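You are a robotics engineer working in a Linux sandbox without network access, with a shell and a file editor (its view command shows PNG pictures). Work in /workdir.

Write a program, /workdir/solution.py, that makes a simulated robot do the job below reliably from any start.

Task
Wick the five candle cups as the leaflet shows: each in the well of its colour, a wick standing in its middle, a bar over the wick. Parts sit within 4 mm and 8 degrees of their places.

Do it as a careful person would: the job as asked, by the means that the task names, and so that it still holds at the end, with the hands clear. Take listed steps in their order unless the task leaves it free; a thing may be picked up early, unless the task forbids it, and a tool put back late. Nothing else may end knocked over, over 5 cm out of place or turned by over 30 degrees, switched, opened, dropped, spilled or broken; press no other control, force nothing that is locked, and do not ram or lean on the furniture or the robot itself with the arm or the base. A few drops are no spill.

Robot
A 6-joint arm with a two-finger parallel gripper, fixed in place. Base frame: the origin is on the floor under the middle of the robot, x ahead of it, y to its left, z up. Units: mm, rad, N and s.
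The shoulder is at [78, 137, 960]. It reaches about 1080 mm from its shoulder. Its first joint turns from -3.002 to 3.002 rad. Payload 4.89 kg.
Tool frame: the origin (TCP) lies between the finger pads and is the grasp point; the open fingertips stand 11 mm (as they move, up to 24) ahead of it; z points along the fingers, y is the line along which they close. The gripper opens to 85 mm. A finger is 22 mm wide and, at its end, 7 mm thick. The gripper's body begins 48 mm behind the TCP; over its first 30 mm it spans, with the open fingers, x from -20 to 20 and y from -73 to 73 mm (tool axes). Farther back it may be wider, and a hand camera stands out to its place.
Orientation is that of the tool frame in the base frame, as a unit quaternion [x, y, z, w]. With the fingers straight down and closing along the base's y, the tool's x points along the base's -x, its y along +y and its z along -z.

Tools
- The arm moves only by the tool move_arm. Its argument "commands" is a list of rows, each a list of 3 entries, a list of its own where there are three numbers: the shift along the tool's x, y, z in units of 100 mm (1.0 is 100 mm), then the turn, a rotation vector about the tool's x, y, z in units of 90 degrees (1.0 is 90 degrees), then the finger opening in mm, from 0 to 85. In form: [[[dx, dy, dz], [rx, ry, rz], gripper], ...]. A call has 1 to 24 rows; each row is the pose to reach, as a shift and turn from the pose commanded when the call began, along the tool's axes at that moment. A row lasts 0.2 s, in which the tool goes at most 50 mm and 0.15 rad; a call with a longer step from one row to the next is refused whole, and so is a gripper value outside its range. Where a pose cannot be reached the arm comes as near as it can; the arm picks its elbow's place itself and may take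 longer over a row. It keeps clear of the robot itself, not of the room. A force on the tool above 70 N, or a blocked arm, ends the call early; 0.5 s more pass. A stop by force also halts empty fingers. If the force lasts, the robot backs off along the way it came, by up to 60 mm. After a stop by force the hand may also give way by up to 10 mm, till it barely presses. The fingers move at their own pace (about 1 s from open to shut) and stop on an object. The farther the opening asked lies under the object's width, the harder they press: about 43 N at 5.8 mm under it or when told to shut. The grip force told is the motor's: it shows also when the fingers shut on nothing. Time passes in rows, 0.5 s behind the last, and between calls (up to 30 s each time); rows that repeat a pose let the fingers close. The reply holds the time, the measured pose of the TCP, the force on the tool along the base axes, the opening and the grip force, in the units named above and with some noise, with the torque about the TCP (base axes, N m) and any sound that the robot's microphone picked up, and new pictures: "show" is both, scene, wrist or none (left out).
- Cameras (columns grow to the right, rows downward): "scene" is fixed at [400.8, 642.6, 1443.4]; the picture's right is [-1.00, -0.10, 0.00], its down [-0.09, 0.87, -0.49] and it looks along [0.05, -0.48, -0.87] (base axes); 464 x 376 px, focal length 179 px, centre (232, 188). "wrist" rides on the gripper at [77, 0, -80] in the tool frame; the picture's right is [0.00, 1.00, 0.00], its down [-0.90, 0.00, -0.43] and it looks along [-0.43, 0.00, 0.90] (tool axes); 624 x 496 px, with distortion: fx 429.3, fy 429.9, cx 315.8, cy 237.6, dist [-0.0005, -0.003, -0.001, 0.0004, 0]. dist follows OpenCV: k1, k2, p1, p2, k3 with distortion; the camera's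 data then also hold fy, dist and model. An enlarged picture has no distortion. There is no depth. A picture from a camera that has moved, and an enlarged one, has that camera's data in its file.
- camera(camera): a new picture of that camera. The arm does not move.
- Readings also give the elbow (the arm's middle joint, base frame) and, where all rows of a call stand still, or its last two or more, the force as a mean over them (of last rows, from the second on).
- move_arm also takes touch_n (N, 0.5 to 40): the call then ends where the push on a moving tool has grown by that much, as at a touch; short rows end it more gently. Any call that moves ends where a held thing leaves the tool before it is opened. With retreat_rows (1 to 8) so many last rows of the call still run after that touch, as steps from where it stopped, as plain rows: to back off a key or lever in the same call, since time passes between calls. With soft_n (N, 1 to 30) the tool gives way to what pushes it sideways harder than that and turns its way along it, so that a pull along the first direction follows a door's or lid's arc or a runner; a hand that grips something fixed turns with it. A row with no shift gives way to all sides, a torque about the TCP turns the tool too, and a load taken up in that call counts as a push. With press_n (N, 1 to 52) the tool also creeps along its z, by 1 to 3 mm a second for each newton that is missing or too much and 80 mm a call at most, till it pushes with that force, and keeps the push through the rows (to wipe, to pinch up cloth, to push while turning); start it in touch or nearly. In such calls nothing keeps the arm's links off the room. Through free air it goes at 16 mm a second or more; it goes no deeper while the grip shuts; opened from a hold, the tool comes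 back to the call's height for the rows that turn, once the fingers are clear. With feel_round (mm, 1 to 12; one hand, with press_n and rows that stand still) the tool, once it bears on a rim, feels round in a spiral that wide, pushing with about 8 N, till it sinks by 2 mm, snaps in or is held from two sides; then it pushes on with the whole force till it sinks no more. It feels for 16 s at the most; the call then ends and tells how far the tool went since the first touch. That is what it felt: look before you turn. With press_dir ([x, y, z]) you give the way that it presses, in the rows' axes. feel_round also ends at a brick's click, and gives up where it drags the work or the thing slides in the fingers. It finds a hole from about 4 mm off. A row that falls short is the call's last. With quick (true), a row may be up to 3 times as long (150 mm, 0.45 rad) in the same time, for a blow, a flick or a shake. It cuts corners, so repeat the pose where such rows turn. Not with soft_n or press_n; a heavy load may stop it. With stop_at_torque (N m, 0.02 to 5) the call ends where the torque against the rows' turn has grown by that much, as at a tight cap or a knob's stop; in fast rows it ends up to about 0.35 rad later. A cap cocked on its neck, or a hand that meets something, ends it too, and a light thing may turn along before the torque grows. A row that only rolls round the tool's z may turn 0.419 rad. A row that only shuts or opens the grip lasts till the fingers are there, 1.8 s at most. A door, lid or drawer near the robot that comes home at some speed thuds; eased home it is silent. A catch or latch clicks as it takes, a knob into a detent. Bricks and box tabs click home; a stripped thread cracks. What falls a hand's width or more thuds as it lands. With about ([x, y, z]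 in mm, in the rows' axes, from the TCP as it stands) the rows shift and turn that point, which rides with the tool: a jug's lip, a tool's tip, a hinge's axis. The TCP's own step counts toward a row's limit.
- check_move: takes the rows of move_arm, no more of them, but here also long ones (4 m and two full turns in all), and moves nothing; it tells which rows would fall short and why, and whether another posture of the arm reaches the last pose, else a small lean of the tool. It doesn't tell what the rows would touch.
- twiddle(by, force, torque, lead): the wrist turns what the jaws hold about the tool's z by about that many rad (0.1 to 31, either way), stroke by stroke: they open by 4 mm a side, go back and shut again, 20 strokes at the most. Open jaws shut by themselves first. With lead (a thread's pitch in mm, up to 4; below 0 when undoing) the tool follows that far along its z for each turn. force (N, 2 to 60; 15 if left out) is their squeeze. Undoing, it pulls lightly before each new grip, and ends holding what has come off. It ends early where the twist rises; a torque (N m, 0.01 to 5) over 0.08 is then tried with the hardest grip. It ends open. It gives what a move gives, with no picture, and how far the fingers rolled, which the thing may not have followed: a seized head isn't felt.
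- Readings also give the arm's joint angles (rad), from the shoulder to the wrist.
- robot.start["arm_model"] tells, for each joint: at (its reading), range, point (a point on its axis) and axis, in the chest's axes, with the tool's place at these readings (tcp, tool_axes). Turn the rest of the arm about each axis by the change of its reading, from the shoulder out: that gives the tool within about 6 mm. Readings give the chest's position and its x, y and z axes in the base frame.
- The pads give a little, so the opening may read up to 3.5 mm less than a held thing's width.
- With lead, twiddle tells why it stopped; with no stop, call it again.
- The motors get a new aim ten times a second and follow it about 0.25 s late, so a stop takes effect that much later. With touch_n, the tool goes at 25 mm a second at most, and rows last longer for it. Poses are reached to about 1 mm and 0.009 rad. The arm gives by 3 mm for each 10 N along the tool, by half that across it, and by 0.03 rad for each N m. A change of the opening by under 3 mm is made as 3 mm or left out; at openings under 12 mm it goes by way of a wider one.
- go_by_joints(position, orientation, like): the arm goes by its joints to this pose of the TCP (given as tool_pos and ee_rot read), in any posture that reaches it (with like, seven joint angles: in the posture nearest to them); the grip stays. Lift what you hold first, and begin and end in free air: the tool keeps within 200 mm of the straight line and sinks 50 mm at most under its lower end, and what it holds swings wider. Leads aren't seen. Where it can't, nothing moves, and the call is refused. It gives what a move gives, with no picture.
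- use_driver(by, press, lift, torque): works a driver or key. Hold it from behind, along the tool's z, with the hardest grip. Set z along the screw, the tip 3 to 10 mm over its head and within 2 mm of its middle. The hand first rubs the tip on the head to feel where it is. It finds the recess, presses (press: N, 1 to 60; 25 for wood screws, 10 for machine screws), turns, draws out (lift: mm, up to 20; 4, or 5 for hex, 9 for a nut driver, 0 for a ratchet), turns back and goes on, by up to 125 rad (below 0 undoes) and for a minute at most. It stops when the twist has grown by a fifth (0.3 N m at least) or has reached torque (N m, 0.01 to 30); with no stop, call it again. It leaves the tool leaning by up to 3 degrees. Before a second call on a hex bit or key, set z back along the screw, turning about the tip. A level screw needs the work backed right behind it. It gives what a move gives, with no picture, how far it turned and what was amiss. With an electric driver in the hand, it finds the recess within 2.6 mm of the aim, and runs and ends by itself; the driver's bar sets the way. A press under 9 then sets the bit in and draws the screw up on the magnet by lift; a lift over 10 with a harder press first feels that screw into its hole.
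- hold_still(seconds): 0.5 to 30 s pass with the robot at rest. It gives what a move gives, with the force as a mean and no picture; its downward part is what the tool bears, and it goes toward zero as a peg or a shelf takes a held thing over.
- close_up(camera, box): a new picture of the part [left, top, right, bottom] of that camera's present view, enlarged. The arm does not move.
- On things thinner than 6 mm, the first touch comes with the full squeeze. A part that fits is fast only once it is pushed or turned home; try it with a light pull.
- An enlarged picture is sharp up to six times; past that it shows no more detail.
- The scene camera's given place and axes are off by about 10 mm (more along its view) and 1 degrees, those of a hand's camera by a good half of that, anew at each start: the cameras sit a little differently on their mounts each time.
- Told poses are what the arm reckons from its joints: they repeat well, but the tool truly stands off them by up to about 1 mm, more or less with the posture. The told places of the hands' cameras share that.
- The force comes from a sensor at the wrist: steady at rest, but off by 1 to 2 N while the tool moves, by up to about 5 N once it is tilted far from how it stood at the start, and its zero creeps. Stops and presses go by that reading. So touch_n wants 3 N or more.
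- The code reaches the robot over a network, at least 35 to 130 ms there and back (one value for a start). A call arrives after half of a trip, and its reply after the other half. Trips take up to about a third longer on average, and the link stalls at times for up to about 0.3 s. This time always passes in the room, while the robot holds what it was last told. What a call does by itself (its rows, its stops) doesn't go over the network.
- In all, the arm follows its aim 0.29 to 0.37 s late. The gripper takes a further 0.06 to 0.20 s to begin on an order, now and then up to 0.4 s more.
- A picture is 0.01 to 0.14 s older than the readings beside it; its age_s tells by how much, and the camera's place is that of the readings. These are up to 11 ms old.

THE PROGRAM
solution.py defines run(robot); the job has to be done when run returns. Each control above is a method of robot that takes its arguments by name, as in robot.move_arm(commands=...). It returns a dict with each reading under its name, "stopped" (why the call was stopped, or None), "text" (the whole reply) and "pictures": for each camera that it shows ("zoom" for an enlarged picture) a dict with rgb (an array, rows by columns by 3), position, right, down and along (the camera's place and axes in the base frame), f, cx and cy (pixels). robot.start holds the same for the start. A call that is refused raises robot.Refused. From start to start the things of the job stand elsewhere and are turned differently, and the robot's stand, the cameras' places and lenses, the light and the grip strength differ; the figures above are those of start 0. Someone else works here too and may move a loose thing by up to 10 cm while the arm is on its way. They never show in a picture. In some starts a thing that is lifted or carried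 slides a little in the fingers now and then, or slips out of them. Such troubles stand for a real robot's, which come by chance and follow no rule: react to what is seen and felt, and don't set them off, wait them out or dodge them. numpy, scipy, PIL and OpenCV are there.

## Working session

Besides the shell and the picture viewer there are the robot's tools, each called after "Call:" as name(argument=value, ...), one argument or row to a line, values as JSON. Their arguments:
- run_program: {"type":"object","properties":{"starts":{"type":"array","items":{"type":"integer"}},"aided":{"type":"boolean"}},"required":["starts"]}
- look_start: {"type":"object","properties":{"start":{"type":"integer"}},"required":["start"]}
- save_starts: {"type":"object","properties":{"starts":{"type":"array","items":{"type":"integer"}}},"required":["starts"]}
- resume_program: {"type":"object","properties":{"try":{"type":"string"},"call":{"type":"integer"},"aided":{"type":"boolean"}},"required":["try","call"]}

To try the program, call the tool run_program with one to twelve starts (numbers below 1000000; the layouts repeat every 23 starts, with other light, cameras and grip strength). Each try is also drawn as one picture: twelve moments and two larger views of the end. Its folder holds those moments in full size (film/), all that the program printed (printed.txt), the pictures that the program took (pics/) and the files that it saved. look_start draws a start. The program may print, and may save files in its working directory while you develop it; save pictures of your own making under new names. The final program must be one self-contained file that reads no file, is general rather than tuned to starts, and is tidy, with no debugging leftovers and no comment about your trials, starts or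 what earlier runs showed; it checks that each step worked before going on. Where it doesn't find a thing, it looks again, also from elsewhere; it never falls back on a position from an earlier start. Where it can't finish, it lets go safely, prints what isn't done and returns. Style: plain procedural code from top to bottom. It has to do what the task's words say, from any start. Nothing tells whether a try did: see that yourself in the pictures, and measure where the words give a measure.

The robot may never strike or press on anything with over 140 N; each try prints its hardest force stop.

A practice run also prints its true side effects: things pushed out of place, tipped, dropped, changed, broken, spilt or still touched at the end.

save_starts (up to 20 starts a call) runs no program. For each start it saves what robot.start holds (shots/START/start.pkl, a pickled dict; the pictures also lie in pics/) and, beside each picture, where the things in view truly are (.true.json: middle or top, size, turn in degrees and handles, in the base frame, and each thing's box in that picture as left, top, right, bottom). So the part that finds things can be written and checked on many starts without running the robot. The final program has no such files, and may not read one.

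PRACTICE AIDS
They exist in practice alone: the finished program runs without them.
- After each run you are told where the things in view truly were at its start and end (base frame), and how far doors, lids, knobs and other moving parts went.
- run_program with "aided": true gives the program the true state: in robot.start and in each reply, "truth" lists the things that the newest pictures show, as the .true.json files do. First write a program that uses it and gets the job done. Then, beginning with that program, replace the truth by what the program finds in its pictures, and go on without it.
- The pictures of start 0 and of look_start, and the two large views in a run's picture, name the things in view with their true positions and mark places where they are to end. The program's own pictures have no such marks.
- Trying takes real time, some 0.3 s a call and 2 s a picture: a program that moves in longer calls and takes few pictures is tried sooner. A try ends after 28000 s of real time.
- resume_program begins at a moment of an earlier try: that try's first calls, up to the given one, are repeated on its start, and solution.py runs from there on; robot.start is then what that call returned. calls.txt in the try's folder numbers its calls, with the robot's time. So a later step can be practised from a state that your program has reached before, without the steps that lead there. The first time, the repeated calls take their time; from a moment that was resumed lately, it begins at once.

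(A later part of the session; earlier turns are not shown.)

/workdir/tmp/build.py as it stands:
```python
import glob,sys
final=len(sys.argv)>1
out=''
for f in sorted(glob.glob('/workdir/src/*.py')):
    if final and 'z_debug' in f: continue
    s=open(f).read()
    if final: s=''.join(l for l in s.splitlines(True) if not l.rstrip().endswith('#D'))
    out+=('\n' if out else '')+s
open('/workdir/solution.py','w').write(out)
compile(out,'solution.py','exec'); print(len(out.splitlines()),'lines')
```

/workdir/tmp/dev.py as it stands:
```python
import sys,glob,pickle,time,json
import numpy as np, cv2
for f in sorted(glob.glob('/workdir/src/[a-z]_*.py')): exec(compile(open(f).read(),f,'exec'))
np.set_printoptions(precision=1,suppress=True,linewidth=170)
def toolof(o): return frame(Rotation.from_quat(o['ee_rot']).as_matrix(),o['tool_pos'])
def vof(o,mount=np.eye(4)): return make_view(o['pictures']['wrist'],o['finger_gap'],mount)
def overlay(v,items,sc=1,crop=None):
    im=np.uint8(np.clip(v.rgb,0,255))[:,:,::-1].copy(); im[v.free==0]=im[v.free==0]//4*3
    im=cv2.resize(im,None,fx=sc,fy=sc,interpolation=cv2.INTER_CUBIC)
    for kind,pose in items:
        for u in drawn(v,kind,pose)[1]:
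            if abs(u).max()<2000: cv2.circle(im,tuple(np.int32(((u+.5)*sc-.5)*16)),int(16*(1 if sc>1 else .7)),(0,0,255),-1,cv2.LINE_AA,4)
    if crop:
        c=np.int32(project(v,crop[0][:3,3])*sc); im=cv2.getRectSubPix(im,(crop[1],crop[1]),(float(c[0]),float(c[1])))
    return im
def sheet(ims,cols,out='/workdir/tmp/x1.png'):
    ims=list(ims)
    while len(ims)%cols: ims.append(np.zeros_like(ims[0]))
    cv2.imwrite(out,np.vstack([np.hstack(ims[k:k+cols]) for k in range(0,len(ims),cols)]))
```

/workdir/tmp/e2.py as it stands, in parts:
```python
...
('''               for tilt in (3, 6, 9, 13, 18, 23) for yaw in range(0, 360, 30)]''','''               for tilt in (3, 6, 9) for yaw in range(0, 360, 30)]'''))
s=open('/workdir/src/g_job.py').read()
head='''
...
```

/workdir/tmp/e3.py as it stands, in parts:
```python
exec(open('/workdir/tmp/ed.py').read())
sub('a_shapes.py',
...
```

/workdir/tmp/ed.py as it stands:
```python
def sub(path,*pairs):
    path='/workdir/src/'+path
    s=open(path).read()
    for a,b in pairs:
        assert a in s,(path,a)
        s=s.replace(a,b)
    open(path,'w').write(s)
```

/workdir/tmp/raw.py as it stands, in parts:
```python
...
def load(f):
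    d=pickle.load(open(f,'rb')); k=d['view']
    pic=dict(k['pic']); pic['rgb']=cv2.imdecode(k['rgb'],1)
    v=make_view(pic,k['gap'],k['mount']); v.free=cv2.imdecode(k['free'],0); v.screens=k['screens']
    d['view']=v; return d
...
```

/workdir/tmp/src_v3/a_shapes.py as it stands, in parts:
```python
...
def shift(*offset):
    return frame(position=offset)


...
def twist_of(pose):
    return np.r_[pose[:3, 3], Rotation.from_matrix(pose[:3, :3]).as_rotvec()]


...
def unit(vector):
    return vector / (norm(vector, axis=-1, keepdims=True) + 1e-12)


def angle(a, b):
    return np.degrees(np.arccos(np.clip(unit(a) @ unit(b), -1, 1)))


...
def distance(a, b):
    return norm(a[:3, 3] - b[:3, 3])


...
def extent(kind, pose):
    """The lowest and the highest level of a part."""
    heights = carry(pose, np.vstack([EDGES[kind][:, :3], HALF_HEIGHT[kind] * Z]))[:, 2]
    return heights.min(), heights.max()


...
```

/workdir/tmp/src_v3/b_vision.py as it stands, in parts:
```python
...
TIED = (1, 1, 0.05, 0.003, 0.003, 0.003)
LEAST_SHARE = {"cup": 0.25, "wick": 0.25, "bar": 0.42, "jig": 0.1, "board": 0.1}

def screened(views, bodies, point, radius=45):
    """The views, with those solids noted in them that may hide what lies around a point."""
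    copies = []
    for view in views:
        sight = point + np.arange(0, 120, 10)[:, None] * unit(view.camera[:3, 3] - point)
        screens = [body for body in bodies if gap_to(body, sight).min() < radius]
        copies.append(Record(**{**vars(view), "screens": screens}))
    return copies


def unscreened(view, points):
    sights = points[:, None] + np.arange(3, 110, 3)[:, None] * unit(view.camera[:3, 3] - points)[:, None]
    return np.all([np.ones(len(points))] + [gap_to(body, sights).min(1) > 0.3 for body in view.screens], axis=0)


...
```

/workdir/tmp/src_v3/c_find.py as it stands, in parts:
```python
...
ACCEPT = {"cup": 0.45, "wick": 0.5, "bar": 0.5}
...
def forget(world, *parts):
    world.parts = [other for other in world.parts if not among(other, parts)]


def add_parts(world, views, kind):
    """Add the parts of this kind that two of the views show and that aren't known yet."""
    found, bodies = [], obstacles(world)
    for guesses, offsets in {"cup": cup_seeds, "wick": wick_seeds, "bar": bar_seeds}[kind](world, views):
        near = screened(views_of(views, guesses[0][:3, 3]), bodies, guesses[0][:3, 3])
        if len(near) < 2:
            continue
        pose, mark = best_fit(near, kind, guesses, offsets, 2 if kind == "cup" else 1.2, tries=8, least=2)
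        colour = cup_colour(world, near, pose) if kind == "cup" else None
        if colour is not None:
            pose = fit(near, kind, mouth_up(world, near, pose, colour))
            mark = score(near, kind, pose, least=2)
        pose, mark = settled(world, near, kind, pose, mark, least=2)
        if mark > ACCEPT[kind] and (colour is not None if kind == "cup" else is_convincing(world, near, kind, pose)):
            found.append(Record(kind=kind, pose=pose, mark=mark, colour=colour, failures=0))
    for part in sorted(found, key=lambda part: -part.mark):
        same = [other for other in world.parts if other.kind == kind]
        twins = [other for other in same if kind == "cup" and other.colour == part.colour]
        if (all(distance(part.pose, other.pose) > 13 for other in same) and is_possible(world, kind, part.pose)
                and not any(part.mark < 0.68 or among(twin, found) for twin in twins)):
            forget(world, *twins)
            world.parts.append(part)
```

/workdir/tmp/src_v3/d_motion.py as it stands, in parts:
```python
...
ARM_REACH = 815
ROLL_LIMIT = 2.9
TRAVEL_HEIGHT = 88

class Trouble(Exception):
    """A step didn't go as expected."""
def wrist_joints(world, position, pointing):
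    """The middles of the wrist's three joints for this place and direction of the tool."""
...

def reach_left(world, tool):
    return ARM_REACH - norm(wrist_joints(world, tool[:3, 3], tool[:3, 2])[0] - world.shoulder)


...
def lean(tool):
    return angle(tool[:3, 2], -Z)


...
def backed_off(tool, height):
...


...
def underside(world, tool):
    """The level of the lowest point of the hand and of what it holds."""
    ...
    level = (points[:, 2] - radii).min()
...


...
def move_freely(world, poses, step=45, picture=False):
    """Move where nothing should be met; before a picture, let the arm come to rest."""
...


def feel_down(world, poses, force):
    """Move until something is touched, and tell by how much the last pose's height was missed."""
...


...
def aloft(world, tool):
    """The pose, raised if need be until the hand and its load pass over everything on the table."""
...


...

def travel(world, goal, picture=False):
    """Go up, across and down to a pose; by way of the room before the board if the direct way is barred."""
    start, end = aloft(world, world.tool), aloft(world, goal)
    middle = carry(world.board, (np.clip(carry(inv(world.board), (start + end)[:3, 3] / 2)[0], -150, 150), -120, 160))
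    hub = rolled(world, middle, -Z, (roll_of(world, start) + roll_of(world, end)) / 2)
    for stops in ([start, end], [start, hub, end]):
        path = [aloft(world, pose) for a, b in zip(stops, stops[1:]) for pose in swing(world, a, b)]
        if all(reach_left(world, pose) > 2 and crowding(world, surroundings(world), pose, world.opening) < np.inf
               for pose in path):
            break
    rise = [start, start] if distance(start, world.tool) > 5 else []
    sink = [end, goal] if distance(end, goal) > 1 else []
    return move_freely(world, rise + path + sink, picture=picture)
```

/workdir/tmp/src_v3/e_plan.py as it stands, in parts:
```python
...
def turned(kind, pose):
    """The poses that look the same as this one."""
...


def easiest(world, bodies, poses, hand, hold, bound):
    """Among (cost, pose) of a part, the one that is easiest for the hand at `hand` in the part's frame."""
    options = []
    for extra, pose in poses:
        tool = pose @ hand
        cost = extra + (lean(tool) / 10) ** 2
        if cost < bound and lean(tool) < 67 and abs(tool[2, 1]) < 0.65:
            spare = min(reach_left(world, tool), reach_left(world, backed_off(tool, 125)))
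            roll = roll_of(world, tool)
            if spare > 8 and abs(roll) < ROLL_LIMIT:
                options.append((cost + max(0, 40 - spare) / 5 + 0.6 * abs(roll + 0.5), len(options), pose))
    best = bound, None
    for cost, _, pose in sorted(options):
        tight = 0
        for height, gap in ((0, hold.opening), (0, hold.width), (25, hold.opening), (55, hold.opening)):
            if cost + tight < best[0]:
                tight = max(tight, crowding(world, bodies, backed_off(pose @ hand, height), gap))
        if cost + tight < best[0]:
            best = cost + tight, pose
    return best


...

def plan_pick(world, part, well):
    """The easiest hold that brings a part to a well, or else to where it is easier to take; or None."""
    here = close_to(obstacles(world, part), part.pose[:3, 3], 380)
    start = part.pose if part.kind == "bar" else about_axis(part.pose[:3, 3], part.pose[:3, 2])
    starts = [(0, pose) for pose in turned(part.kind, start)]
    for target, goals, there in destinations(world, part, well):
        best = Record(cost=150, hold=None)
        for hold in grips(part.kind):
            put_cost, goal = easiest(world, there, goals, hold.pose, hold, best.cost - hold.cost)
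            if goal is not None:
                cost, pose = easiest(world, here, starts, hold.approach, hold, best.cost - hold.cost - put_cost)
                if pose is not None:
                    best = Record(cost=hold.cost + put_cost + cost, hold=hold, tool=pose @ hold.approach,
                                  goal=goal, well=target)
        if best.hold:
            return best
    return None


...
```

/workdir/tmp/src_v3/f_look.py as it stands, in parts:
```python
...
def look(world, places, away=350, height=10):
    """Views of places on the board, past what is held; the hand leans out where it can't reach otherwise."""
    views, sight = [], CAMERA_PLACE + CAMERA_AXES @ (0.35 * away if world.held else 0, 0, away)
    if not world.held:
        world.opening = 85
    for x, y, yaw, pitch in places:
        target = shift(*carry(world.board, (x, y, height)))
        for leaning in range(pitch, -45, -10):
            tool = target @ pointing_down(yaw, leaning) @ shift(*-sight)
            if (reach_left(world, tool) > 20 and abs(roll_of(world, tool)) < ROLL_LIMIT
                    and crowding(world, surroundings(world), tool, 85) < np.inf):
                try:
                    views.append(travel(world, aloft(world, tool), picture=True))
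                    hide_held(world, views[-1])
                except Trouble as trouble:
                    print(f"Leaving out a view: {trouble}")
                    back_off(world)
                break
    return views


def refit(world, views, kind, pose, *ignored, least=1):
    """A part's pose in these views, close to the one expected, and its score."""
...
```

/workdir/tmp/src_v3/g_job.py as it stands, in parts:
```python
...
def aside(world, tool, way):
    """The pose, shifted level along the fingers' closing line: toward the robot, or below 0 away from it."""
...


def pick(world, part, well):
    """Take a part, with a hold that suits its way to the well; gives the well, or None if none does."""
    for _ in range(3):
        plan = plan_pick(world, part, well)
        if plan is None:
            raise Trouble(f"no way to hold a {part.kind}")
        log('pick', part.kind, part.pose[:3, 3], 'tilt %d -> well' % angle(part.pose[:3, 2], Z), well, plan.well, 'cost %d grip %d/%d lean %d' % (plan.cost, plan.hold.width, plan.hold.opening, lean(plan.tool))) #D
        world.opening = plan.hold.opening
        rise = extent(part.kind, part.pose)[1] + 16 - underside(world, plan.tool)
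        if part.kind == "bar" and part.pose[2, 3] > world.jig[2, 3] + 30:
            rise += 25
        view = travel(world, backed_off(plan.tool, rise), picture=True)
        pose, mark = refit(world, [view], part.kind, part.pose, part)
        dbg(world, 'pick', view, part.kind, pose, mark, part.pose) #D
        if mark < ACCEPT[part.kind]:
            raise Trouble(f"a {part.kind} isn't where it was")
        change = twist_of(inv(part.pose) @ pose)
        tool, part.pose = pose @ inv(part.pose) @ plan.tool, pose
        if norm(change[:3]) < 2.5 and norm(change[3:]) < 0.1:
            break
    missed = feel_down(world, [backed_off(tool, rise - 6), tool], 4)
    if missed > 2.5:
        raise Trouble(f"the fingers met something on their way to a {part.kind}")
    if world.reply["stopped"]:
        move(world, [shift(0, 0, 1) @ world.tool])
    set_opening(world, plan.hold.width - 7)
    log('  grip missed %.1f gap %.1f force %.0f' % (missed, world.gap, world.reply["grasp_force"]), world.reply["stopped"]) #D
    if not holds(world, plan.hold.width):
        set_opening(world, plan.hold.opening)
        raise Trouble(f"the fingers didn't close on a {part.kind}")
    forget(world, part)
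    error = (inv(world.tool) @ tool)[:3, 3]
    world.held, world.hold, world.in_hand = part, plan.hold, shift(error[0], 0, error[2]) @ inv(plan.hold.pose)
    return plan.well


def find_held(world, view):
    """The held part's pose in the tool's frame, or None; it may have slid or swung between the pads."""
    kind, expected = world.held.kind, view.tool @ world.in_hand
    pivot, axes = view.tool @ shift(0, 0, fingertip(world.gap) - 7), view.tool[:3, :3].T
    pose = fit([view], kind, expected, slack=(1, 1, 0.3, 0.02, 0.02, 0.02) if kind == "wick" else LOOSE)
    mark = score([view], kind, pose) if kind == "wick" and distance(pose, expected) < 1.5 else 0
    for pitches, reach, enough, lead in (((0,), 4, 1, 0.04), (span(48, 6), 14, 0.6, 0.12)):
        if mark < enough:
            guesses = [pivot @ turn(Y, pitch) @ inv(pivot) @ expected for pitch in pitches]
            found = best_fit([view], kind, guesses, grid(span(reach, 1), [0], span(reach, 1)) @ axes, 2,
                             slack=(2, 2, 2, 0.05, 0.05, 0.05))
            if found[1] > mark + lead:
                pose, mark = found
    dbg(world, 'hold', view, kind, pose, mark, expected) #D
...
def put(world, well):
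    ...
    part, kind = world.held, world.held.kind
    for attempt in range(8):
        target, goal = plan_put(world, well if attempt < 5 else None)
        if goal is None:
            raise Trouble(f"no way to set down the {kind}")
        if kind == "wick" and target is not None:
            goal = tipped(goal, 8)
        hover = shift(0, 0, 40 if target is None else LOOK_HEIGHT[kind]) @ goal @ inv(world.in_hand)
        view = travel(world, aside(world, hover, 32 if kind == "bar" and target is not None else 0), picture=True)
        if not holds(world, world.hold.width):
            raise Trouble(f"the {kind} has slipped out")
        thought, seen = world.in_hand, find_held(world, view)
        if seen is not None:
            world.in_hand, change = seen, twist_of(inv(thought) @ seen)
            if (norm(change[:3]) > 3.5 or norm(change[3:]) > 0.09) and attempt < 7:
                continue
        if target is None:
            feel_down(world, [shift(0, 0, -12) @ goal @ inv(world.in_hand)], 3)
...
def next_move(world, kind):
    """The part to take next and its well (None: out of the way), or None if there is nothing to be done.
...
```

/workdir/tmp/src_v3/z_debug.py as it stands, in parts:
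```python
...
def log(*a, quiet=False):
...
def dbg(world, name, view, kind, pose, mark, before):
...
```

```bash
cd /workdir && cat > tmp/e1.py <<'E'
exec(open('/workdir/tmp/ed.py').read())
sub('src/b_vision.py',
('''LEAST_SHARE = {"cup"''','''SIGHT_STEPS = np.r_[3:110:3, 120:260:20]
LEAST_SHARE = {"cup"'''),
('''point + np.arange(0, 120, 10)[:, None] * unit''','''point + SIGHT_STEPS[:, None] * unit'''),
('''points[:, None] + np.arange(3, 110, 3)[:, None] * unit''','''points[:, None] + SIGHT_STEPS[:, None] * unit'''))
sub('src/d_motion.py',
('''ROLL_LIMIT = 2.9
''','''ARM_FOLDED = 165
ROLL_LIMIT = 2.9
'''),
('''def reach_left(world, tool):
    return ARM_REACH - norm(wrist_joints(world, tool[:3, 3], tool[:3, 2])[0] - world.shoulder)
''','''def reach_left(world, tool, nearest=-np.inf):
    """How far the wrist is from the end of the arm's reach, and from a least distance to the stand."""
    wrist = wrist_joints(world, tool[:3, 3], tool[:3, 2])[0] - world.shoulder
    return min(ARM_REACH - norm(wrist), norm(wrist[:2]) - nearest)
'''),
('''    return move_freely(world, rise + path + sink, picture=picture)
''','''    return move_freely(world, rise + path + sink, picture=True)


def arrive(world, goal):
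    """Travel to a pose that has to be reached."""
    view = travel(world, goal)
    if distance(world.tool, goal) > 2: log('  arrival off %.1f %.1f' % (distance(world.tool, goal), angle(world.tool[:3, 2], goal[:3, 2]))) #D
    if distance(world.tool, goal) > 6 or angle(world.tool[:3, 2], goal[:3, 2]) > 3:
        raise Trouble("the arm falls short")
    return view
'''),
('''def travel(world, goal, picture=False):
    """Go up, across and down to a pose; by way of the room before the board if the direct way is barred."""''',
'''def travel(world, goal):
    """Go up, across and down to a pose, and give the view from there.

    Where the direct way is barred, the hand goes by way of the room before the board.
    """'''))
sub('src/f_look.py',('travel(world, aloft(world, tool), picture=True)','travel(world, aloft(world, tool))'))
sub('src/e_plan.py',
('''min(reach_left(world, tool), reach_left(world, backed_off(tool, 125)))''','''min(reach_left(world, backed_off(tool, height), ARM_FOLDED) for height in (0, 125))'''),
('''def plan_pick(world, part, well):''','''def misgiving(part, tool):
    """A cost for coming at a part in a way that has failed before."""
    return 50 * sum(angle(tool[:3, 2], failed[:3, 2]) < 18 and angle(tool[:3, 1], failed[:3, 1]) < 25
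                    for failed in part.failed_tools)


def plan_pick(world, part, well):'''),
('''    starts = [(0, pose) for pose in turned(part.kind, start)]
''','''    poses = turned(part.kind, start)
'''),
('''                cost, pose = easiest(world, here, starts,''','''                starts = [(misgiving(part, pose @ hold.approach), pose) for pose in poses]
                cost, pose = easiest(world, here, starts,'''))
sub('src/c_find.py',('colour=colour, failures=0))','colour=colour, failures=0, failed_tools=[]))'))
sub('src/g_job.py',
('''def pick(world, part, well):
    """Take a part, with a hold that suits its way to the well; gives the well, or None if none does."""
    for _ in range(3):
        plan = plan_pick(world, part, well)
        if plan is None:
            raise Trouble(f"no way to hold a {part.kind}")
        log('pick', part.kind, part.pose[:3, 3], 'tilt %d -> well' % angle(part.pose[:3, 2], Z), well, plan.well, 'cost %d grip %d/%d lean %d' % (plan.cost, plan.hold.width, plan.hold.opening, lean(plan.tool))) #D
        world.opening = plan.hold.opening
        rise = extent(part.kind, part.pose)[1] + 16 - underside(world, plan.tool)
        if part.kind == "bar" and part.pose[2, 3] > world.jig[2, 3] + 30:
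            rise += 25
        view = travel(world, backed_off(plan.tool, rise), picture=True)
        pose, mark = refit(world, [view], part.kind, part.pose, part)
        dbg(world, 'pick', view, part.kind, pose, mark, part.pose) #D
        if mark < ACCEPT[part.kind]:
            raise Trouble(f"a {part.kind} isn't where it was")
        change = twist_of(inv(part.pose) @ pose)
        tool, part.pose = pose @ inv(part.pose) @ plan.tool, pose
        if norm(change[:3]) < 2.5 and norm(change[3:]) < 0.1:
            break
    missed = feel_down(world, [backed_off(tool, rise - 6), tool], 4)
    if missed > 2.5:
''','''def past_bar(world, tool):
    """The pose, shifted across the held bar, so that the camera sees what lies under it."""
    if abs(world.in_hand[1, 0]) < 0.7:
        return aside(world, tool, 32)
    return shift(*-30 * unit(tool[:3, 0] * (1, 1, 0))) @ tool


def approach(world, part, plan):
    """Go over a part, see it from there and correct the plan; tells whether the part lay as was thought."""
    world.opening = plan.hold.opening
    rise = extent(part.kind, part.pose)[1] + 16 - underside(world, plan.tool)
    if part.kind == "bar" and part.pose[2, 3] > world.jig[2, 3] + 30:
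        rise += 25
    view = arrive(world, backed_off(plan.tool, rise))
    pose, mark = refit(world, [view], part.kind, part.pose, part)
    dbg(world, 'pick', view, part.kind, pose, mark, part.pose) #D
    if mark < ACCEPT[part.kind]:
        raise Trouble(f"a {part.kind} isn't where it was")
    change = twist_of(inv(part.pose) @ pose)
    plan.tool, part.pose = pose @ inv(part.pose) @ plan.tool, pose
    return norm(change[:3]) < 2.5 and norm(change[3:]) < 0.1


def close_on(world, part, plan):
    """Go down to a part and shut the fingers on it."""
    over = backed_off(plan.tool, world.tool[2, 3] - plan.tool[2, 3] - 6)
    missed = feel_down(world, [over, plan.tool], 4)
    if missed > 2.5:
'''),
('''        raise Trouble(f"the fingers didn't close on a {part.kind}")
    forget(world, part)
    error = (inv(world.tool) @ tool)[:3, 3]
''','''        raise Trouble(f"the fingers didn't close on a {part.kind}")


def pick(world, part, well):
    """Take a part, with a hold that suits its way to the well; gives the well, or None if none does."""
    for attempt in range(3):
        plan = plan_pick(world, part, well)
        if plan is None:
            raise Trouble(f"no way to hold a {part.kind}")
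        log('pick', part.kind, part.pose[:3, 3], 'tilt %d -> well' % angle(part.pose[:3, 2], Z), well, plan.well, 'cost %d grip %d/%d lean %d' % (plan.cost, plan.hold.width, plan.hold.opening, lean(plan.tool))) #D
        try:
            if approach(world, part, plan) or attempt == 2:
                close_on(world, part, plan)
                break
        except Trouble:
            part.failed_tools.append(plan.tool)
            raise
    forget(world, part)
    part.failed_tools, error = [], (inv(world.tool) @ plan.tool)[:3, 3]
'''),
('''        view = travel(world, aside(world, hover, 32 if kind == "bar" and target is not None else 0), picture=True)
''','''        view = arrive(world, past_bar(world, hover) if kind == "bar" and target is not None else hover)
'''))
E
python tmp/e1.py && python tmp/build.py && cat > tmp/t32.py <<'E'
exec(open('/workdir/tmp/dev.py').read())
w=Record(**pickle.load(open('runs/013_start42/s0105.pkl','rb')))
for p in w.parts: p.failed_tools=[]
c=next_move(w,'wick'); t=time.time(); pl=plan_pick(w,*c); print(c[0].pose[:3,3],c[1],pl and (pl.cost,pl.hold.width,pl.well,lean(pl.tool),pl.goal.round(2)),'%.1fs'%(time.time()-t))
E
python tmp/t32.py
```

```text
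Traceback (most recent call last):
  File "/workdir/tmp/e1.py", line 2, in <module>
    sub('src/b_vision.py',
    ~~~^^^^^^^^^^^^^^^^^^^
  File "<string>", line 3, in sub
FileNotFoundError: [Errno 2] No such file or directory: '/workdir/src/src/b_vision.py'
python3.13: can't open file '/workdir/tmp/t32.py': [Errno 2] No such file or directory
```

```bash
cd /workdir && cat tmp/ed.py && sed -i "s#sub('src/#sub('#" tmp/e1.py && python tmp/e1.py && python tmp/build.py && cat > tmp/t32.py <<'E'
exec(open('/workdir/tmp/dev.py').read())
w=Record(**pickle.load(open('runs/013_start42/s0105.pkl','rb')))
for p in w.parts: p.failed_tools=[]
c=next_move(w,'wick'); t=time.time(); pl=plan_pick(w,*c); print(c[0].pose[:3,3],c[1],pl and (pl.cost,pl.hold.width,pl.well,lean(pl.tool),pl.goal.round(2)),'%.1fs'%(time.time()-t))
E
python tmp/t32.py
```

```text
def sub(path,*pairs):
    path='/workdir/src/'+path
    s=open(path).read()
    for a,b in pairs:
        assert a in s,(path,a)
        s=s.replace(a,b)
    open(path,'w').write(s)
1752 lines
[271.2 393.6 747.8] 4 (np.float64(67.75241295081562), 3.5, None, np.float64(39.571935712674296), array([[  0.5,  -0.9,   0. , 194.4],
       [  0.9,   0.5,   0. , 499.7],
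       [  0. ,   0. ,   1. , 789. ],
       [  0. ,   0. ,   0. ,   1. ]])) 0.7s
```

Call:
run_program(
  starts=[42,65,53,58,66,63,68,55,46,47],
  aided=false,
)

```text
start 42: the program ran to its end; ended at 365 s after 131 calls; force stops 0; side effects: none; picture: runs/015_start42/film.png
truly, at the start (base frame, mm): pouring jig middle [105.0, 684.0, 762.0], turned 0.0 degrees; candle cup middle [-204.0, 600.0, 776.0], turned 97.0 degrees; tabbed wick middle [272.0, 384.0, 746.0], turned 178.0 degrees; centring bar middle [355.0, 570.0, 763.0], turned 0.0 degrees; candle cup middle [145.0, 473.0, 776.0], turned 16.0 degrees; tabbed wick middle [343.0, 466.0, 789.0], turned 173.0 degrees; centring bar middle [455.0, 570.0, 763.0], turned 0.0 degrees; candle cup middle [-283.0, 514.0, 776.0], turned -131.0 degrees; tabbed wick middle [405.0, 457.0, 789.0], turned 0.0 degrees; centring bar middle [355.0, 620.0, 763.0], turned 0.0 degrees; candle cup middle [-18.0, 567.0, 776.0], turned -88.0 degrees; tabbed wick middle [315.0, 512.0, 789.0], turned 0.0 degrees; centring bar middle [483.0, 701.0, 761.0], turned -143.0 degrees; candle cup middle [54.0, 421.0, 773.0], turned 38.0 degrees; tabbed wick middle [375.0, 512.0, 789.0], turned 0.0 degrees; centring bar middle [397.0, 680.0, 755.0], turned -80.0 degrees
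truly, at the end (base frame, mm): pouring jig middle [105.0, 684.0, 762.0], turned 0.0 degrees; candle cup middle [-39.0, 691.0, 790.0], turned 88.0 degrees; tabbed wick middle [200.0, 510.0, 755.0], turned -29.0 degrees; centring bar middle [355.0, 570.0, 763.0], turned 0.0 degrees; candle cup middle [33.0, 692.0, 790.0], turned 43.0 degrees; tabbed wick middle [106.0, 692.0, 809.0], turned -157.0 degrees; centring bar middle [455.0, 570.0, 763.0], turned 0.0 degrees; candle cup middle [106.0, 692.0, 790.0], turned -142.0 degrees; tabbed wick middle [178.0, 692.0, 809.0], turned 30.0 degrees; centring bar middle [355.0, 620.0, 763.0], turned 0.0 degrees; candle cup middle [178.0, 691.0, 790.0], turned -68.0 degrees; centring bar middle [483.0, 701.0, 761.0], turned -144.0 degrees; candle cup middle [249.0, 692.0, 790.0], turned -9.0 degrees; tabbed wick middle [32.0, 693.0, 809.0], turned 40.0 degrees; centring bar middle [397.0, 680.0, 755.0], turned -80.0 degrees; candle board middle [105.0, 585.0, 750.0], turned 0.0 degrees
Looking again: a cup isn't where it was
Looking again: no way to set down the wick
Looking again: no way to set down the wick
Looking again: no way to set down the wick
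Looking again: no way to set down the wick
Looking again: no way to set down the wick
Stopped: the wick can't be set down
Not done: the wick at well 5.
Not done: the bar at well 1.
Not done: the bar at well 2.
Not done: the bar at well 3.
Not done: the bar at well 4.
Not done: the bar at well 5.
end t=365 undone [('wick', 4), ('bar', 0), ('bar', 1), ('bar', 2), ('bar', 3), ('bar', 4)]

start 65: the program ran to its end; ended at 480 s after 179 calls; force stops 0; side effects: none; picture: runs/015_start65/film.png
truly, at the start (base frame, mm): pouring jig middle [105.0, 684.0, 762.0], turned 0.0 degrees; candle cup middle [-204.0, 600.0, 776.0], turned 97.0 degrees; centring bar middle [355.0, 570.0, 763.0], turned 0.0 degrees; candle cup middle [145.0, 473.0, 776.0], turned 16.0 degrees; tabbed wick middle [343.0, 466.0, 789.0], turned 173.0 degrees; centring bar middle [455.0, 570.0, 763.0], turned 0.0 degrees; candle cup middle [-283.0, 514.0, 776.0], turned -131.0 degrees; tabbed wick middle [405.0, 457.0, 789.0], turned 0.0 degrees; centring bar middle [355.0, 620.0, 763.0], turned 0.0 degrees; candle cup middle [-18.0, 567.0, 776.0], turned -88.0 degrees; centring bar middle [483.0, 701.0, 761.0], turned -143.0 degrees; candle cup middle [54.0, 421.0, 773.0], turned 38.0 degrees; tabbed wick middle [375.0, 512.0, 789.0], turned 0.0 degrees; centring bar middle [397.0, 680.0, 755.0], turned -80.0 degrees
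truly, at the end (base frame, mm): pouring jig middle [105.0, 684.0, 762.0], turned 0.0 degrees; candle cup middle [-38.0, 691.0, 790.0], turned 84.0 degrees; tabbed wick middle [249.0, 692.0, 809.0], turned -15.0 degrees; centring bar middle [33.0, 694.0, 820.0], turned 90.0 degrees; candle cup middle [33.0, 693.0, 790.0], turned 55.0 degrees; tabbed wick middle [106.0, 692.0, 809.0], turned -157.0 degrees; centring bar middle [105.0, 692.0, 820.0], turned 90.0 degrees; candle cup middle [106.0, 691.0, 790.0], turned -142.0 degrees; tabbed wick middle [177.0, 693.0, 809.0], turned 15.0 degrees; centring bar middle [-38.0, 692.0, 820.0], turned 90.0 degrees; candle cup middle [177.0, 692.0, 790.0], turned -68.0 degrees; tabbed wick middle [-39.0, 692.0, 809.0], turned 41.0 degrees; centring bar middle [249.0, 691.0, 820.0], turned -90.0 degrees; candle cup middle [249.0, 691.0, 790.0], turned -10.0 degrees; tabbed wick middle [32.0, 693.0, 809.0], turned 40.0 degrees; centring bar middle [177.0, 693.0, 820.0], turned 90.0 degrees
Looking again: stopped in row 5: the held thing left the tool; the commanded pose is now the measured one
end t=480 undone []

start 53: the program ran to its end; ended at 459 s after 170 calls; force stops 0; side effects: none; picture: runs/015_start53/film.png
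truly, at the start (base frame, mm): pouring jig middle [355.0, 684.0, 762.0], turned 0.0 degrees; candle cup middle [46.0, 613.0, 776.0], turned 3.0 degrees; tabbed wick middle [476.0, 378.0, 746.0], turned 23.0 degrees; centring bar middle [605.0, 570.0, 763.0], turned 0.0 degrees; candle cup middle [280.0, 480.0, 776.0], turned -27.0 degrees; tabbed wick middle [595.0, 457.0, 789.0], turned 0.0 degrees; centring bar middle [705.0, 570.0, 763.0], turned 0.0 degrees; candle cup middle [214.0, 582.0, 776.0], turned 95.0 degrees; tabbed wick middle [655.0, 457.0, 789.0], turned 0.0 degrees; centring bar middle [646.0, 745.0, 751.0], turned -63.0 degrees; candle cup middle [33.0, 463.0, 776.0], turned -60.0 degrees; tabbed wick middle [565.0, 512.0, 789.0], turned 0.0 degrees; centring bar middle [728.0, 717.0, 755.0], turned -170.0 degrees; candle cup middle [134.0, 444.0, 776.0], turned 98.0 degrees; tabbed wick middle [625.0, 512.0, 789.0], turned 0.0 degrees; centring bar middle [630.0, 623.0, 762.0], turned -10.0 degrees
truly, at the end (base frame, mm): pouring jig middle [355.0, 684.0, 762.0], turned 0.0 degrees; candle cup middle [212.0, 692.0, 790.0], turned -7.0 degrees; tabbed wick middle [499.0, 694.0, 809.0], turned 85.0 degrees; centring bar middle [211.0, 691.0, 820.0], turned 90.0 degrees; candle cup middle [283.0, 693.0, 790.0], turned 23.0 degrees; tabbed wick middle [355.0, 693.0, 809.0], turned 30.0 degrees; centring bar middle [354.0, 693.0, 820.0], turned 90.0 degrees; candle cup middle [355.0, 692.0, 790.0], turned 55.0 degrees; tabbed wick middle [427.0, 693.0, 809.0], turned 20.0 degrees; centring bar middle [427.0, 692.0, 820.0], turned -91.0 degrees; candle cup middle [427.0, 693.0, 790.0], turned -119.0 degrees; tabbed wick middle [212.0, 692.0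, 809.0], turned 40.0 degrees; centring bar middle [498.0, 693.0, 820.0], turned -90.0 degrees; candle cup middle [498.0, 693.0, 790.0], turned 57.0 degrees; tabbed wick middle [283.0, 693.0, 809.0], turned 31.0 degrees; centring bar middle [283.0, 692.0, 820.0], turned 90.0 degrees
end t=459 undone []

start 58: the program ran to its end; ended at 454 s after 168 calls; force stops 0; side effects: none; picture: runs/015_start58/film.png
truly, at the start (base frame, mm): pouring jig middle [255.0, 684.0, 762.0], turned 0.0 degrees; candle cup middle [146.0, 492.0, 776.0], turned 50.0 degrees; tabbed wick middle [430.0, 375.0, 746.0], turned 172.0 degrees; centring bar middle [505.0, 570.0, 763.0], turned 0.0 degrees; candle cup middle [235.0, 521.0, 776.0], turned 17.0 degrees; tabbed wick middle [495.0, 457.0, 789.0], turned 0.0 degrees; centring bar middle [634.0, 566.0, 761.0], turned -142.0 degrees; candle cup middle [-85.0, 649.0, 776.0], turned -164.0 degrees; tabbed wick middle [555.0, 457.0, 789.0], turned 0.0 degrees; centring bar middle [505.0, 620.0, 763.0], turned 0.0 degrees; candle cup middle [-89.0, 500.0, 776.0], turned 126.0 degrees; tabbed wick middle [465.0, 512.0, 789.0], turned 0.0 degrees; centring bar middle [629.0, 697.0, 758.0], turned 174.0 degrees; candle cup middle [-14.0, 599.0, 776.0], turned 179.0 degrees; tabbed wick middle [540.0, 498.0, 789.0], turned 88.0 degrees; centring bar middle [573.0, 740.0, 751.0], turned -13.0 degrees
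truly, at the end (base frame, mm): pouring jig middle [255.0, 684.0, 762.0], turned 0.0 degrees; candle cup middle [111.0, 692.0, 790.0], turned 60.0 degrees; centring bar middle [183.0, 692.0, 820.0], turned 90.0 degrees; candle cup middle [183.0, 692.0, 790.0], turned 57.0 degrees; tabbed wick middle [183.0, 693.0, 809.0], turned 41.0 degrees; centring bar middle [255.0, 691.0, 820.0], turned -90.0 degrees; candle cup middle [255.0, 691.0, 790.0], turned -155.0 degrees; tabbed wick middle [327.0, 692.0, 809.0], turned 29.0 degrees; centring bar middle [111.0, 693.0, 820.0], turned 90.0 degrees; candle cup middle [328.0, 692.0, 790.0], turned 57.0 degrees; tabbed wick middle [111.0, 693.0, 809.0], turned 30.0 degrees; centring bar middle [327.0, 692.0, 820.0], turned -90.0 degrees; candle cup middle [399.0, 692.0, 790.0], turned 119.0 degrees; tabbed wick middle [255.0, 692.0, 809.0], turned 117.0 degrees; centring bar middle [399.0, 692.0, 820.0], turned -90.0 degrees; candle leaflet middle [255.0, 845.0, 873.0], turned 0.0 degrees
end t=454 undone []

start 66: the program ran to its end; ended at 564 s after 207 calls; force stops 0; side effects: none; picture: runs/015_start66/film.png
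truly, at the start (base frame, mm): pouring jig middle [405.0, 684.0, 762.0], turned 0.0 degrees; candle cup middle [44.0, 420.0, 773.0], turned -130.0 degrees; tabbed wick middle [572.0, 378.0, 746.0], turned -4.0 degrees; centring bar middle [655.0, 570.0, 763.0], turned 0.0 degrees; candle cup middle [126.0, 523.0, 776.0], turned -173.0 degrees; tabbed wick middle [645.0, 457.0, 789.0], turned 0.0 degrees; centring bar middle [755.0, 570.0, 763.0], turned 0.0 degrees; candle cup middle [46.0, 639.0, 776.0], turned -100.0 degrees; tabbed wick middle [705.0, 457.0, 789.0], turned 0.0 degrees; centring bar middle [685.0, 607.0, 761.0], turned 17.0 degrees; candle cup middle [45.0, 544.0, 776.0], turned 121.0 degrees; tabbed wick middle [615.0, 512.0, 789.0], turned 0.0 degrees; centring bar middle [795.0, 683.0, 760.0], turned -14.0 degrees; candle cup middle [380.0, 514.0, 776.0], turned -59.0 degrees; tabbed wick middle [675.0, 512.0, 789.0], turned 0.0 degrees; centring bar middle [717.0, 690.0, 755.0], turned 91.0 degrees
truly, at the end (base frame, mm): pouring jig middle [405.0, 684.0, 762.0], turned 0.0 degrees; candle cup middle [261.0, 692.0, 790.0], turned -125.0 degrees; tabbed wick middle [550.0, 694.0, 809.0], turned -156.0 degrees; centring bar middle [262.0, 692.0, 820.0], turned 90.0 degrees; candle cup middle [334.0, 693.0, 790.0], turned 136.0 degrees; tabbed wick middle [405.0, 692.0, 809.0], turned 21.0 degrees; centring bar middle [334.0, 693.0, 820.0], turned 90.0 degrees; candle cup middle [405.0, 691.0, 790.0], turned -160.0 degrees; tabbed wick middle [477.0, 693.0, 809.0], turned 36.0 degrees; centring bar middle [405.0, 692.0, 820.0], turned -90.0 degrees; candle cup middle [477.0, 692.0, 790.0], turned 60.0 degrees; tabbed wick middle [261.0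, 693.0, 809.0], turned 29.0 degrees; centring bar middle [550.0, 695.0, 820.0], turned 89.0 degrees; candle cup middle [549.0, 693.0, 790.0], turned -78.0 degrees; tabbed wick middle [334.0, 694.0, 809.0], turned 30.0 degrees; centring bar middle [477.0, 692.0, 820.0], turned 90.0 degrees
Looking again: stopped in row 5: the held thing left the tool; the commanded pose is now the measured one
Looking again: the arm falls short
Looking again: stopped in row 5: the held thing left the tool; the commanded pose is now the measured one
Looking again: stopped in row 6: the held thing left the tool; the commanded pose is now the measured one
end t=564 undone []

start 63: the program ran to its end; ended at 490 s after 186 calls; force stops 0; side effects: none; picture: runs/015_start63/film.png
truly, at the start (base frame, mm): pouring jig middle [354.0, 675.0, 762.0], turned 0.0 degrees; candle cup middle [165.0, 459.0, 776.0], turned -79.0 degrees; tabbed wick middle [416.0, 429.0, 789.0], turned -94.0 degrees; centring bar middle [534.0, 575.0, 755.0], turned 124.0 degrees; candle cup middle [377.0, 506.0, 776.0], turned 101.0 degrees; tabbed wick middle [593.0, 447.0, 789.0], turned 0.0 degrees; centring bar middle [683.0, 542.0, 762.0], turned -10.0 degrees; candle cup middle [40.0, 524.0, 776.0], turned 82.0 degrees; tabbed wick middle [653.0, 446.0, 789.0], turned 0.0 degrees; centring bar middle [626.0, 606.0, 763.0], turned -4.0 degrees; candle cup middle [24.0, 437.0, 776.0], turned -33.0 degrees; tabbed wick middle [564.0, 502.0, 789.0], turned 0.0 degrees; centring bar middle [704.0, 609.0, 763.0], turned 0.0 degrees; candle cup middle [-3.0, 600.0, 776.0], turned 21.0 degrees; tabbed wick middle [624.0, 501.0, 789.0], turned 0.0 degrees; centring bar middle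 [653.0, 704.0, 755.0], turned 13.0 degrees
truly, at the end (base frame, mm): pouring jig middle [354.0, 675.0, 762.0], turned 0.0 degrees; candle cup middle [210.0, 682.0, 790.0], turned -69.0 degrees; tabbed wick middle [210.0, 683.0, 809.0], turned -63.0 degrees; centring bar middle [210.0, 683.0, 820.0], turned 90.0 degrees; candle cup middle [283.0, 683.0, 790.0], turned 160.0 degrees; tabbed wick middle [426.0, 684.0, 809.0], turned 19.0 degrees; centring bar middle [426.0, 683.0, 820.0], turned 90.0 degrees; candle cup middle [354.0, 683.0, 790.0], turned 22.0 degrees; centring bar middle [353.0, 683.0, 820.0], turned 90.0 degrees; candle cup middle [426.0, 683.0, 790.0], turned -93.0 degrees; tabbed wick middle [284.0, 683.0, 809.0], turned 29.0 degrees; centring bar middle [284.0, 683.0, 820.0], turned 90.0 degrees; candle cup middle [498.0, 682.0, 790.0], turned -40.0 degrees; tabbed wick middle [354.0, 684.0, 809.0], turned 30.0 degrees; centring bar middle [498.0, 683.0, 820.0], turned 89.0 degrees; candle board middle [354.0, 576.0, 750.0], turned 0.0 degrees
end t=490 undone []

start 68: the program ran to its end; ended at 484 s after 175 calls; force stops 0; side effects: none; picture: runs/015_start68/film.png
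truly, at the start (base frame, mm): pouring jig middle [391.0, 730.0, 762.0], turned 0.0 degrees; candle cup middle [6.0, 581.0, 776.0], turned -60.0 degrees; tabbed wick middle [528.0, 516.0, 789.0], turned -129.0 degrees; centring bar middle [640.0, 614.0, 763.0], turned 0.0 degrees; candle cup middle [367.0, 571.0, 776.0], turned 139.0 degrees; tabbed wick middle [629.0, 501.0, 789.0], turned 0.0 degrees; centring bar middle [740.0, 613.0, 763.0], turned 0.0 degrees; candle cup middle [186.0, 635.0, 776.0], turned -38.0 degrees; tabbed wick middle [689.0, 501.0, 789.0], turned 0.0 degrees; centring bar middle [640.0, 664.0, 763.0], turned 0.0 degrees; candle cup middle [281.0, 544.0, 776.0], turned -123.0 degrees; tabbed wick middle [599.0, 556.0, 789.0], turned 0.0 degrees; centring bar middle [740.0, 663.0, 763.0], turned 0.0 degrees; candle cup middle [26.0, 676.0, 776.0], turned -86.0 degrees; tabbed wick middle [659.0, 556.0, 789.0], turned 0.0 degrees; centring bar middle [679.0, 745.0, 757.0], turned -10.0 degrees
truly, at the end (base frame, mm): pouring jig middle [391.0, 730.0, 762.0], turned 0.0 degrees; candle cup middle [247.0, 739.0, 790.0], turned -111.0 degrees; tabbed wick middle [246.0, 740.0, 809.0], turned -109.0 degrees; centring bar middle [320.0, 739.0, 820.0], turned 89.0 degrees; candle cup middle [320.0, 739.0, 790.0], turned 104.0 degrees; tabbed wick middle [462.0, 737.0, 809.0], turned 19.0 degrees; centring bar middle [463.0, 736.0, 820.0], turned 89.0 degrees; candle cup middle [391.0, 737.0, 790.0], turned -88.0 degrees; centring bar middle [247.0, 739.0, 820.0], turned 90.0 degrees; candle cup middle [463.0, 737.0, 790.0], turned -153.0 degrees; tabbed wick middle [319.0, 739.0, 809.0], turned 29.0 degrees; centring bar middle [391.0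, 738.0, 820.0], turned 90.0 degrees; candle cup middle [535.0, 737.0, 790.0], turned -174.0 degrees; tabbed wick middle [391.0, 738.0, 809.0], turned 29.0 degrees; centring bar middle [534.0, 737.0, 820.0], turned -90.0 degrees; candle leaflet middle [405.0, 895.0, 873.0], turned 0.0 degrees
Looking again: a cup isn't where it was
Looking again: no way to hold a bar
end t=484 undone []

start 55: the program ran to its end; ended at 487 s after 175 calls; force stops 0; side effects: none; picture: runs/015_start55/film.png
truly, at the start (base frame, mm): pouring jig middle [205.0, 684.0, 762.0], turned 0.0 degrees; candle cup middle [-9.0, 568.0, 776.0], turned 88.0 degrees; tabbed wick middle [376.0, 374.0, 780.0], turned 42.0 degrees; centring bar middle [455.0, 570.0, 763.0], turned 0.0 degrees; candle cup middle [142.0, 485.0, 776.0], turned -156.0 degrees; centring bar middle [555.0, 570.0, 763.0], turned 0.0 degrees; candle cup middle [-102.0, 437.0, 776.0], turned 81.0 degrees; centring bar middle [455.0, 620.0, 763.0], turned 0.0 degrees; candle cup middle [-5.0, 471.0, 776.0], turned -145.0 degrees; tabbed wick middle [415.0, 512.0, 789.0], turned 0.0 degrees; centring bar middle [582.0, 711.0, 757.0], turned 117.0 degrees; candle cup middle [-147.0, 598.0, 776.0], turned -78.0 degrees; centring bar middle [465.0, 733.0, 755.0], turned -12.0 degrees; blue t-shirt middle [-372.0, 360.0, 777.0], its own corners (two of the hem, then the upper outer ends) [[-330.0, 342.0, 748.0], [-396.0, 347.0, 747.0], [-463.0, 343.0, 747.0], [-317.0, 404.0, 747.0]], the middle of its top edge [-411.0, 371.0, 782.0], 20% lying open
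truly, at the end (base frame, mm): pouring jig middle [205.0, 684.0, 762.0], turned 0.0 degrees; candle cup middle [62.0, 692.0, 790.0], turned 89.0 degrees; centring bar middle [132.0, 691.0, 820.0], turned 90.0 degrees; candle cup middle [132.0, 692.0, 790.0], turned -116.0 degrees; tabbed wick middle [205.0, 693.0, 809.0], turned 30.0 degrees; centring bar middle [276.0, 692.0, 820.0], turned 90.0 degrees; candle cup middle [205.0, 692.0, 790.0], turned 91.0 degrees; tabbed wick middle [276.0, 692.0, 809.0], turned 12.0 degrees; centring bar middle [61.0, 691.0, 820.0], turned 90.0 degrees; candle cup middle [277.0, 692.0, 790.0], turned -125.0 degrees; tabbed wick middle [61.0, 692.0, 809.0], turned 40.0 degrees; centring bar middle [348.0, 692.0, 820.0], turned -91.0 degrees; candle cup middle [348.0, 693.0, 790.0], turned -158.0 degrees; tabbed wick middle [132.0, 692.0, 809.0], turned 29.0 degrees; centring bar middle [206.0, 692.0, 820.0], turned -90.0 degrees; candle leaflet middle [205.0, 845.0, 873.0], turned 0.0 degrees
Looking again: a cup isn't where it was
end t=487 undone []

start 46: the program crashed; ended at 901 s after 285 calls; force stops 0; side effects: none; picture: runs/015_start46/film.png
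truly, at the start (base frame, mm): pouring jig middle [405.0, 684.0, 762.0], turned 0.0 degrees; candle cup middle [72.0, 578.0, 776.0], turned -108.0 degrees; tabbed wick middle [518.0, 384.0, 780.0], turned 133.0 degrees; centring bar middle [654.0, 581.0, 763.0], turned 0.0 degrees; candle cup middle [94.0, 417.0, 773.0], turned -155.0 degrees; tabbed wick middle [645.0, 457.0, 789.0], turned 0.0 degrees; centring bar middle [755.0, 570.0, 763.0], turned 0.0 degrees; candle cup middle [210.0, 570.0, 776.0], turned 0.0 degrees; tabbed wick middle [720.0, 461.0, 789.0], turned -4.0 degrees; centring bar middle [639.0, 709.0, 755.0], turned 5.0 degrees; candle cup middle [318.0, 415.0, 772.0], turned 144.0 degrees; tabbed wick middle [604.0, 503.0, 789.0], turned -145.0 degrees; centring bar middle [764.0, 715.0, 753.0], turned -106.0 degrees; candle cup middle [449.0, 454.0, 776.0], turned -80.0 degrees; tabbed wick middle [675.0, 512.0, 789.0], turned 0.0 degrees; centring bar middle [655.0, 670.0, 763.0], turned 0.0 degrees
truly, at the end (base frame, mm): pouring jig middle [405.0, 684.0, 762.0], turned 0.0 degrees; candle cup middle [261.0, 692.0, 790.0], turned -118.0 degrees; tabbed wick middle [549.0, 692.0, 809.0], turned 142.0 degrees; centring bar middle [333.0, 692.0, 820.0], turned 91.0 degrees; candle cup middle [333.0, 693.0, 790.0], turned 164.0 degrees; tabbed wick middle [405.0, 693.0, 809.0], turned 20.0 degrees; centring bar middle [476.0, 693.0, 820.0], turned 90.0 degrees; candle cup middle [405.0, 692.0, 790.0], turned -40.0 degrees; tabbed wick middle [477.0, 693.0, 809.0], turned 28.0 degrees; centring bar middle [405.0, 500.0, 755.0], turned 0.0 degrees; candle cup middle [477.0, 693.0, 790.0], turned 132.0 degrees; centring bar middle [549.0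, 692.0, 820.0], turned -90.0 degrees; candle cup middle [549.0, 691.0, 790.0], turned -100.0 degrees; centring bar middle [260.0, 692.0, 820.0], turned -89.0 degrees; candle board middle [405.0, 585.0, 750.0], turned 0.0 degrees; candle leaflet middle [405.0, 845.0, 873.0], turned 0.0 degrees
Traceback (most recent call last):
  File "solution.py", line 1693, in run
    do_job(world)
    ~~~~~~^^^^^^^
  File "solution.py", line 1668, in do_job
    do_step(world, due[0])
    ~~~~~~~^^^^^^^^^^^^^^^
  File "solution.py", line 1653, in do_step
    take_stock(world, look(world, places))
                      ~~~~^^^^^^^^^^^^^^^
  File "solution.py", line 1237, in look
    views.append(travel(world, aloft(world, tool)))
                 ~~~~~~^^^^^^^^^^^^^^^^^^^^^^^^^^^
  File "solution.py", line 1027, in travel
    return move_freely(world, rise + path + sink, picture=True)
  File "solution.py", line 964, in move_freely
    view = move(world, poses + poses[-1:] * (2 if picture else 0), step, picture)
  File "solution.py", line 956, in move
    view = take_reply(world, world.robot.move_arm(commands=commands, **options, **show))
                             ~~~~~~~~~~~~~~~~~~~~^^^^^^^^^^^^^^^^^^^^^^^^^^^^^^^^^^^^^^
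  File "solution.py", line 1719, in g
    if world.reply['t'] > CAP: log('CAP'); raise SystemError('cap')
                                           ^^^^^^^^^^^^^^^^^^^^^^^^
SystemError: cap

start 47: the program ran to its end; ended at 406 s after 155 calls; force stops 0; side effects: none; picture: runs/015_start47/film.png
truly, at the start (base frame, mm): pouring jig middle [301.0, 719.0, 762.0], turned -179.0 degrees; candle cup middle [221.0, 555.0, 776.0], turned 161.0 degrees; tabbed wick middle [440.0, 431.0, 780.0], turned -19.0 degrees; centring bar middle [536.0, 611.0, 763.0], turned 28.0 degrees; candle cup middle [-10.0, 526.0, 776.0], turned 90.0 degrees; tabbed wick middle [545.0, 507.0, 789.0], turned 0.0 degrees; centring bar middle [675.0, 626.0, 763.0], turned 24.0 degrees; candle cup middle [22.0, 636.0, 776.0], turned 46.0 degrees; tabbed wick middle [605.0, 507.0, 789.0], turned 0.0 degrees; centring bar middle [636.0, 753.0, 755.0], turned -8.0 degrees; candle cup middle [-64.0, 644.0, 776.0], turned -156.0 degrees; tabbed wick middle [515.0, 562.0, 789.0], turned 0.0 degrees; centring bar middle [635.0, 686.0, 763.0], turned 176.0 degrees; candle cup middle [331.0, 521.0, 776.0], turned 52.0 degrees; tabbed wick middle [575.0, 562.0, 789.0], turned 0.0 degrees; centring bar middle [563.0, 757.0, 755.0], turned 71.0 degrees
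truly, at the end (base frame, mm): pouring jig middle [301.0, 719.0, 762.0], turned -179.0 degrees; candle cup middle [445.0, 714.0, 790.0], turned 122.0 degrees; tabbed wick middle [445.0, 714.0, 809.0], turned 2.0 degrees; centring bar middle [157.0, 707.0, 820.0], turned 91.0 degrees; candle cup middle [374.0, 712.0, 790.0], turned 31.0 degrees; tabbed wick middle [300.0, 711.0, 809.0], turned 31.0 degrees; centring bar middle [374.0, 712.0, 820.0], turned 91.0 degrees; candle cup middle [301.0, 710.0, 790.0], turned -13.0 degrees; tabbed wick middle [374.0, 713.0, 809.0], turned 20.0 degrees; centring bar middle [445.0, 714.0, 820.0], turned 91.0 degrees; candle cup middle [230.0, 709.0, 790.0], turned -146.0 degrees; tabbed wick middle [156.0, 708.0, 809.0], turned 31.0 degrees; centring bar middle [229.0, 709.0, 820.0], turned -89.0 degrees; candle cup middle [157.0, 709.0, 790.0], turned 73.0 degrees; tabbed wick middle [229.0, 710.0, 809.0], turned 20.0 degrees; centring bar middle [299.0, 710.0, 820.0], turned 91.0 degrees
end t=406 undone []
```

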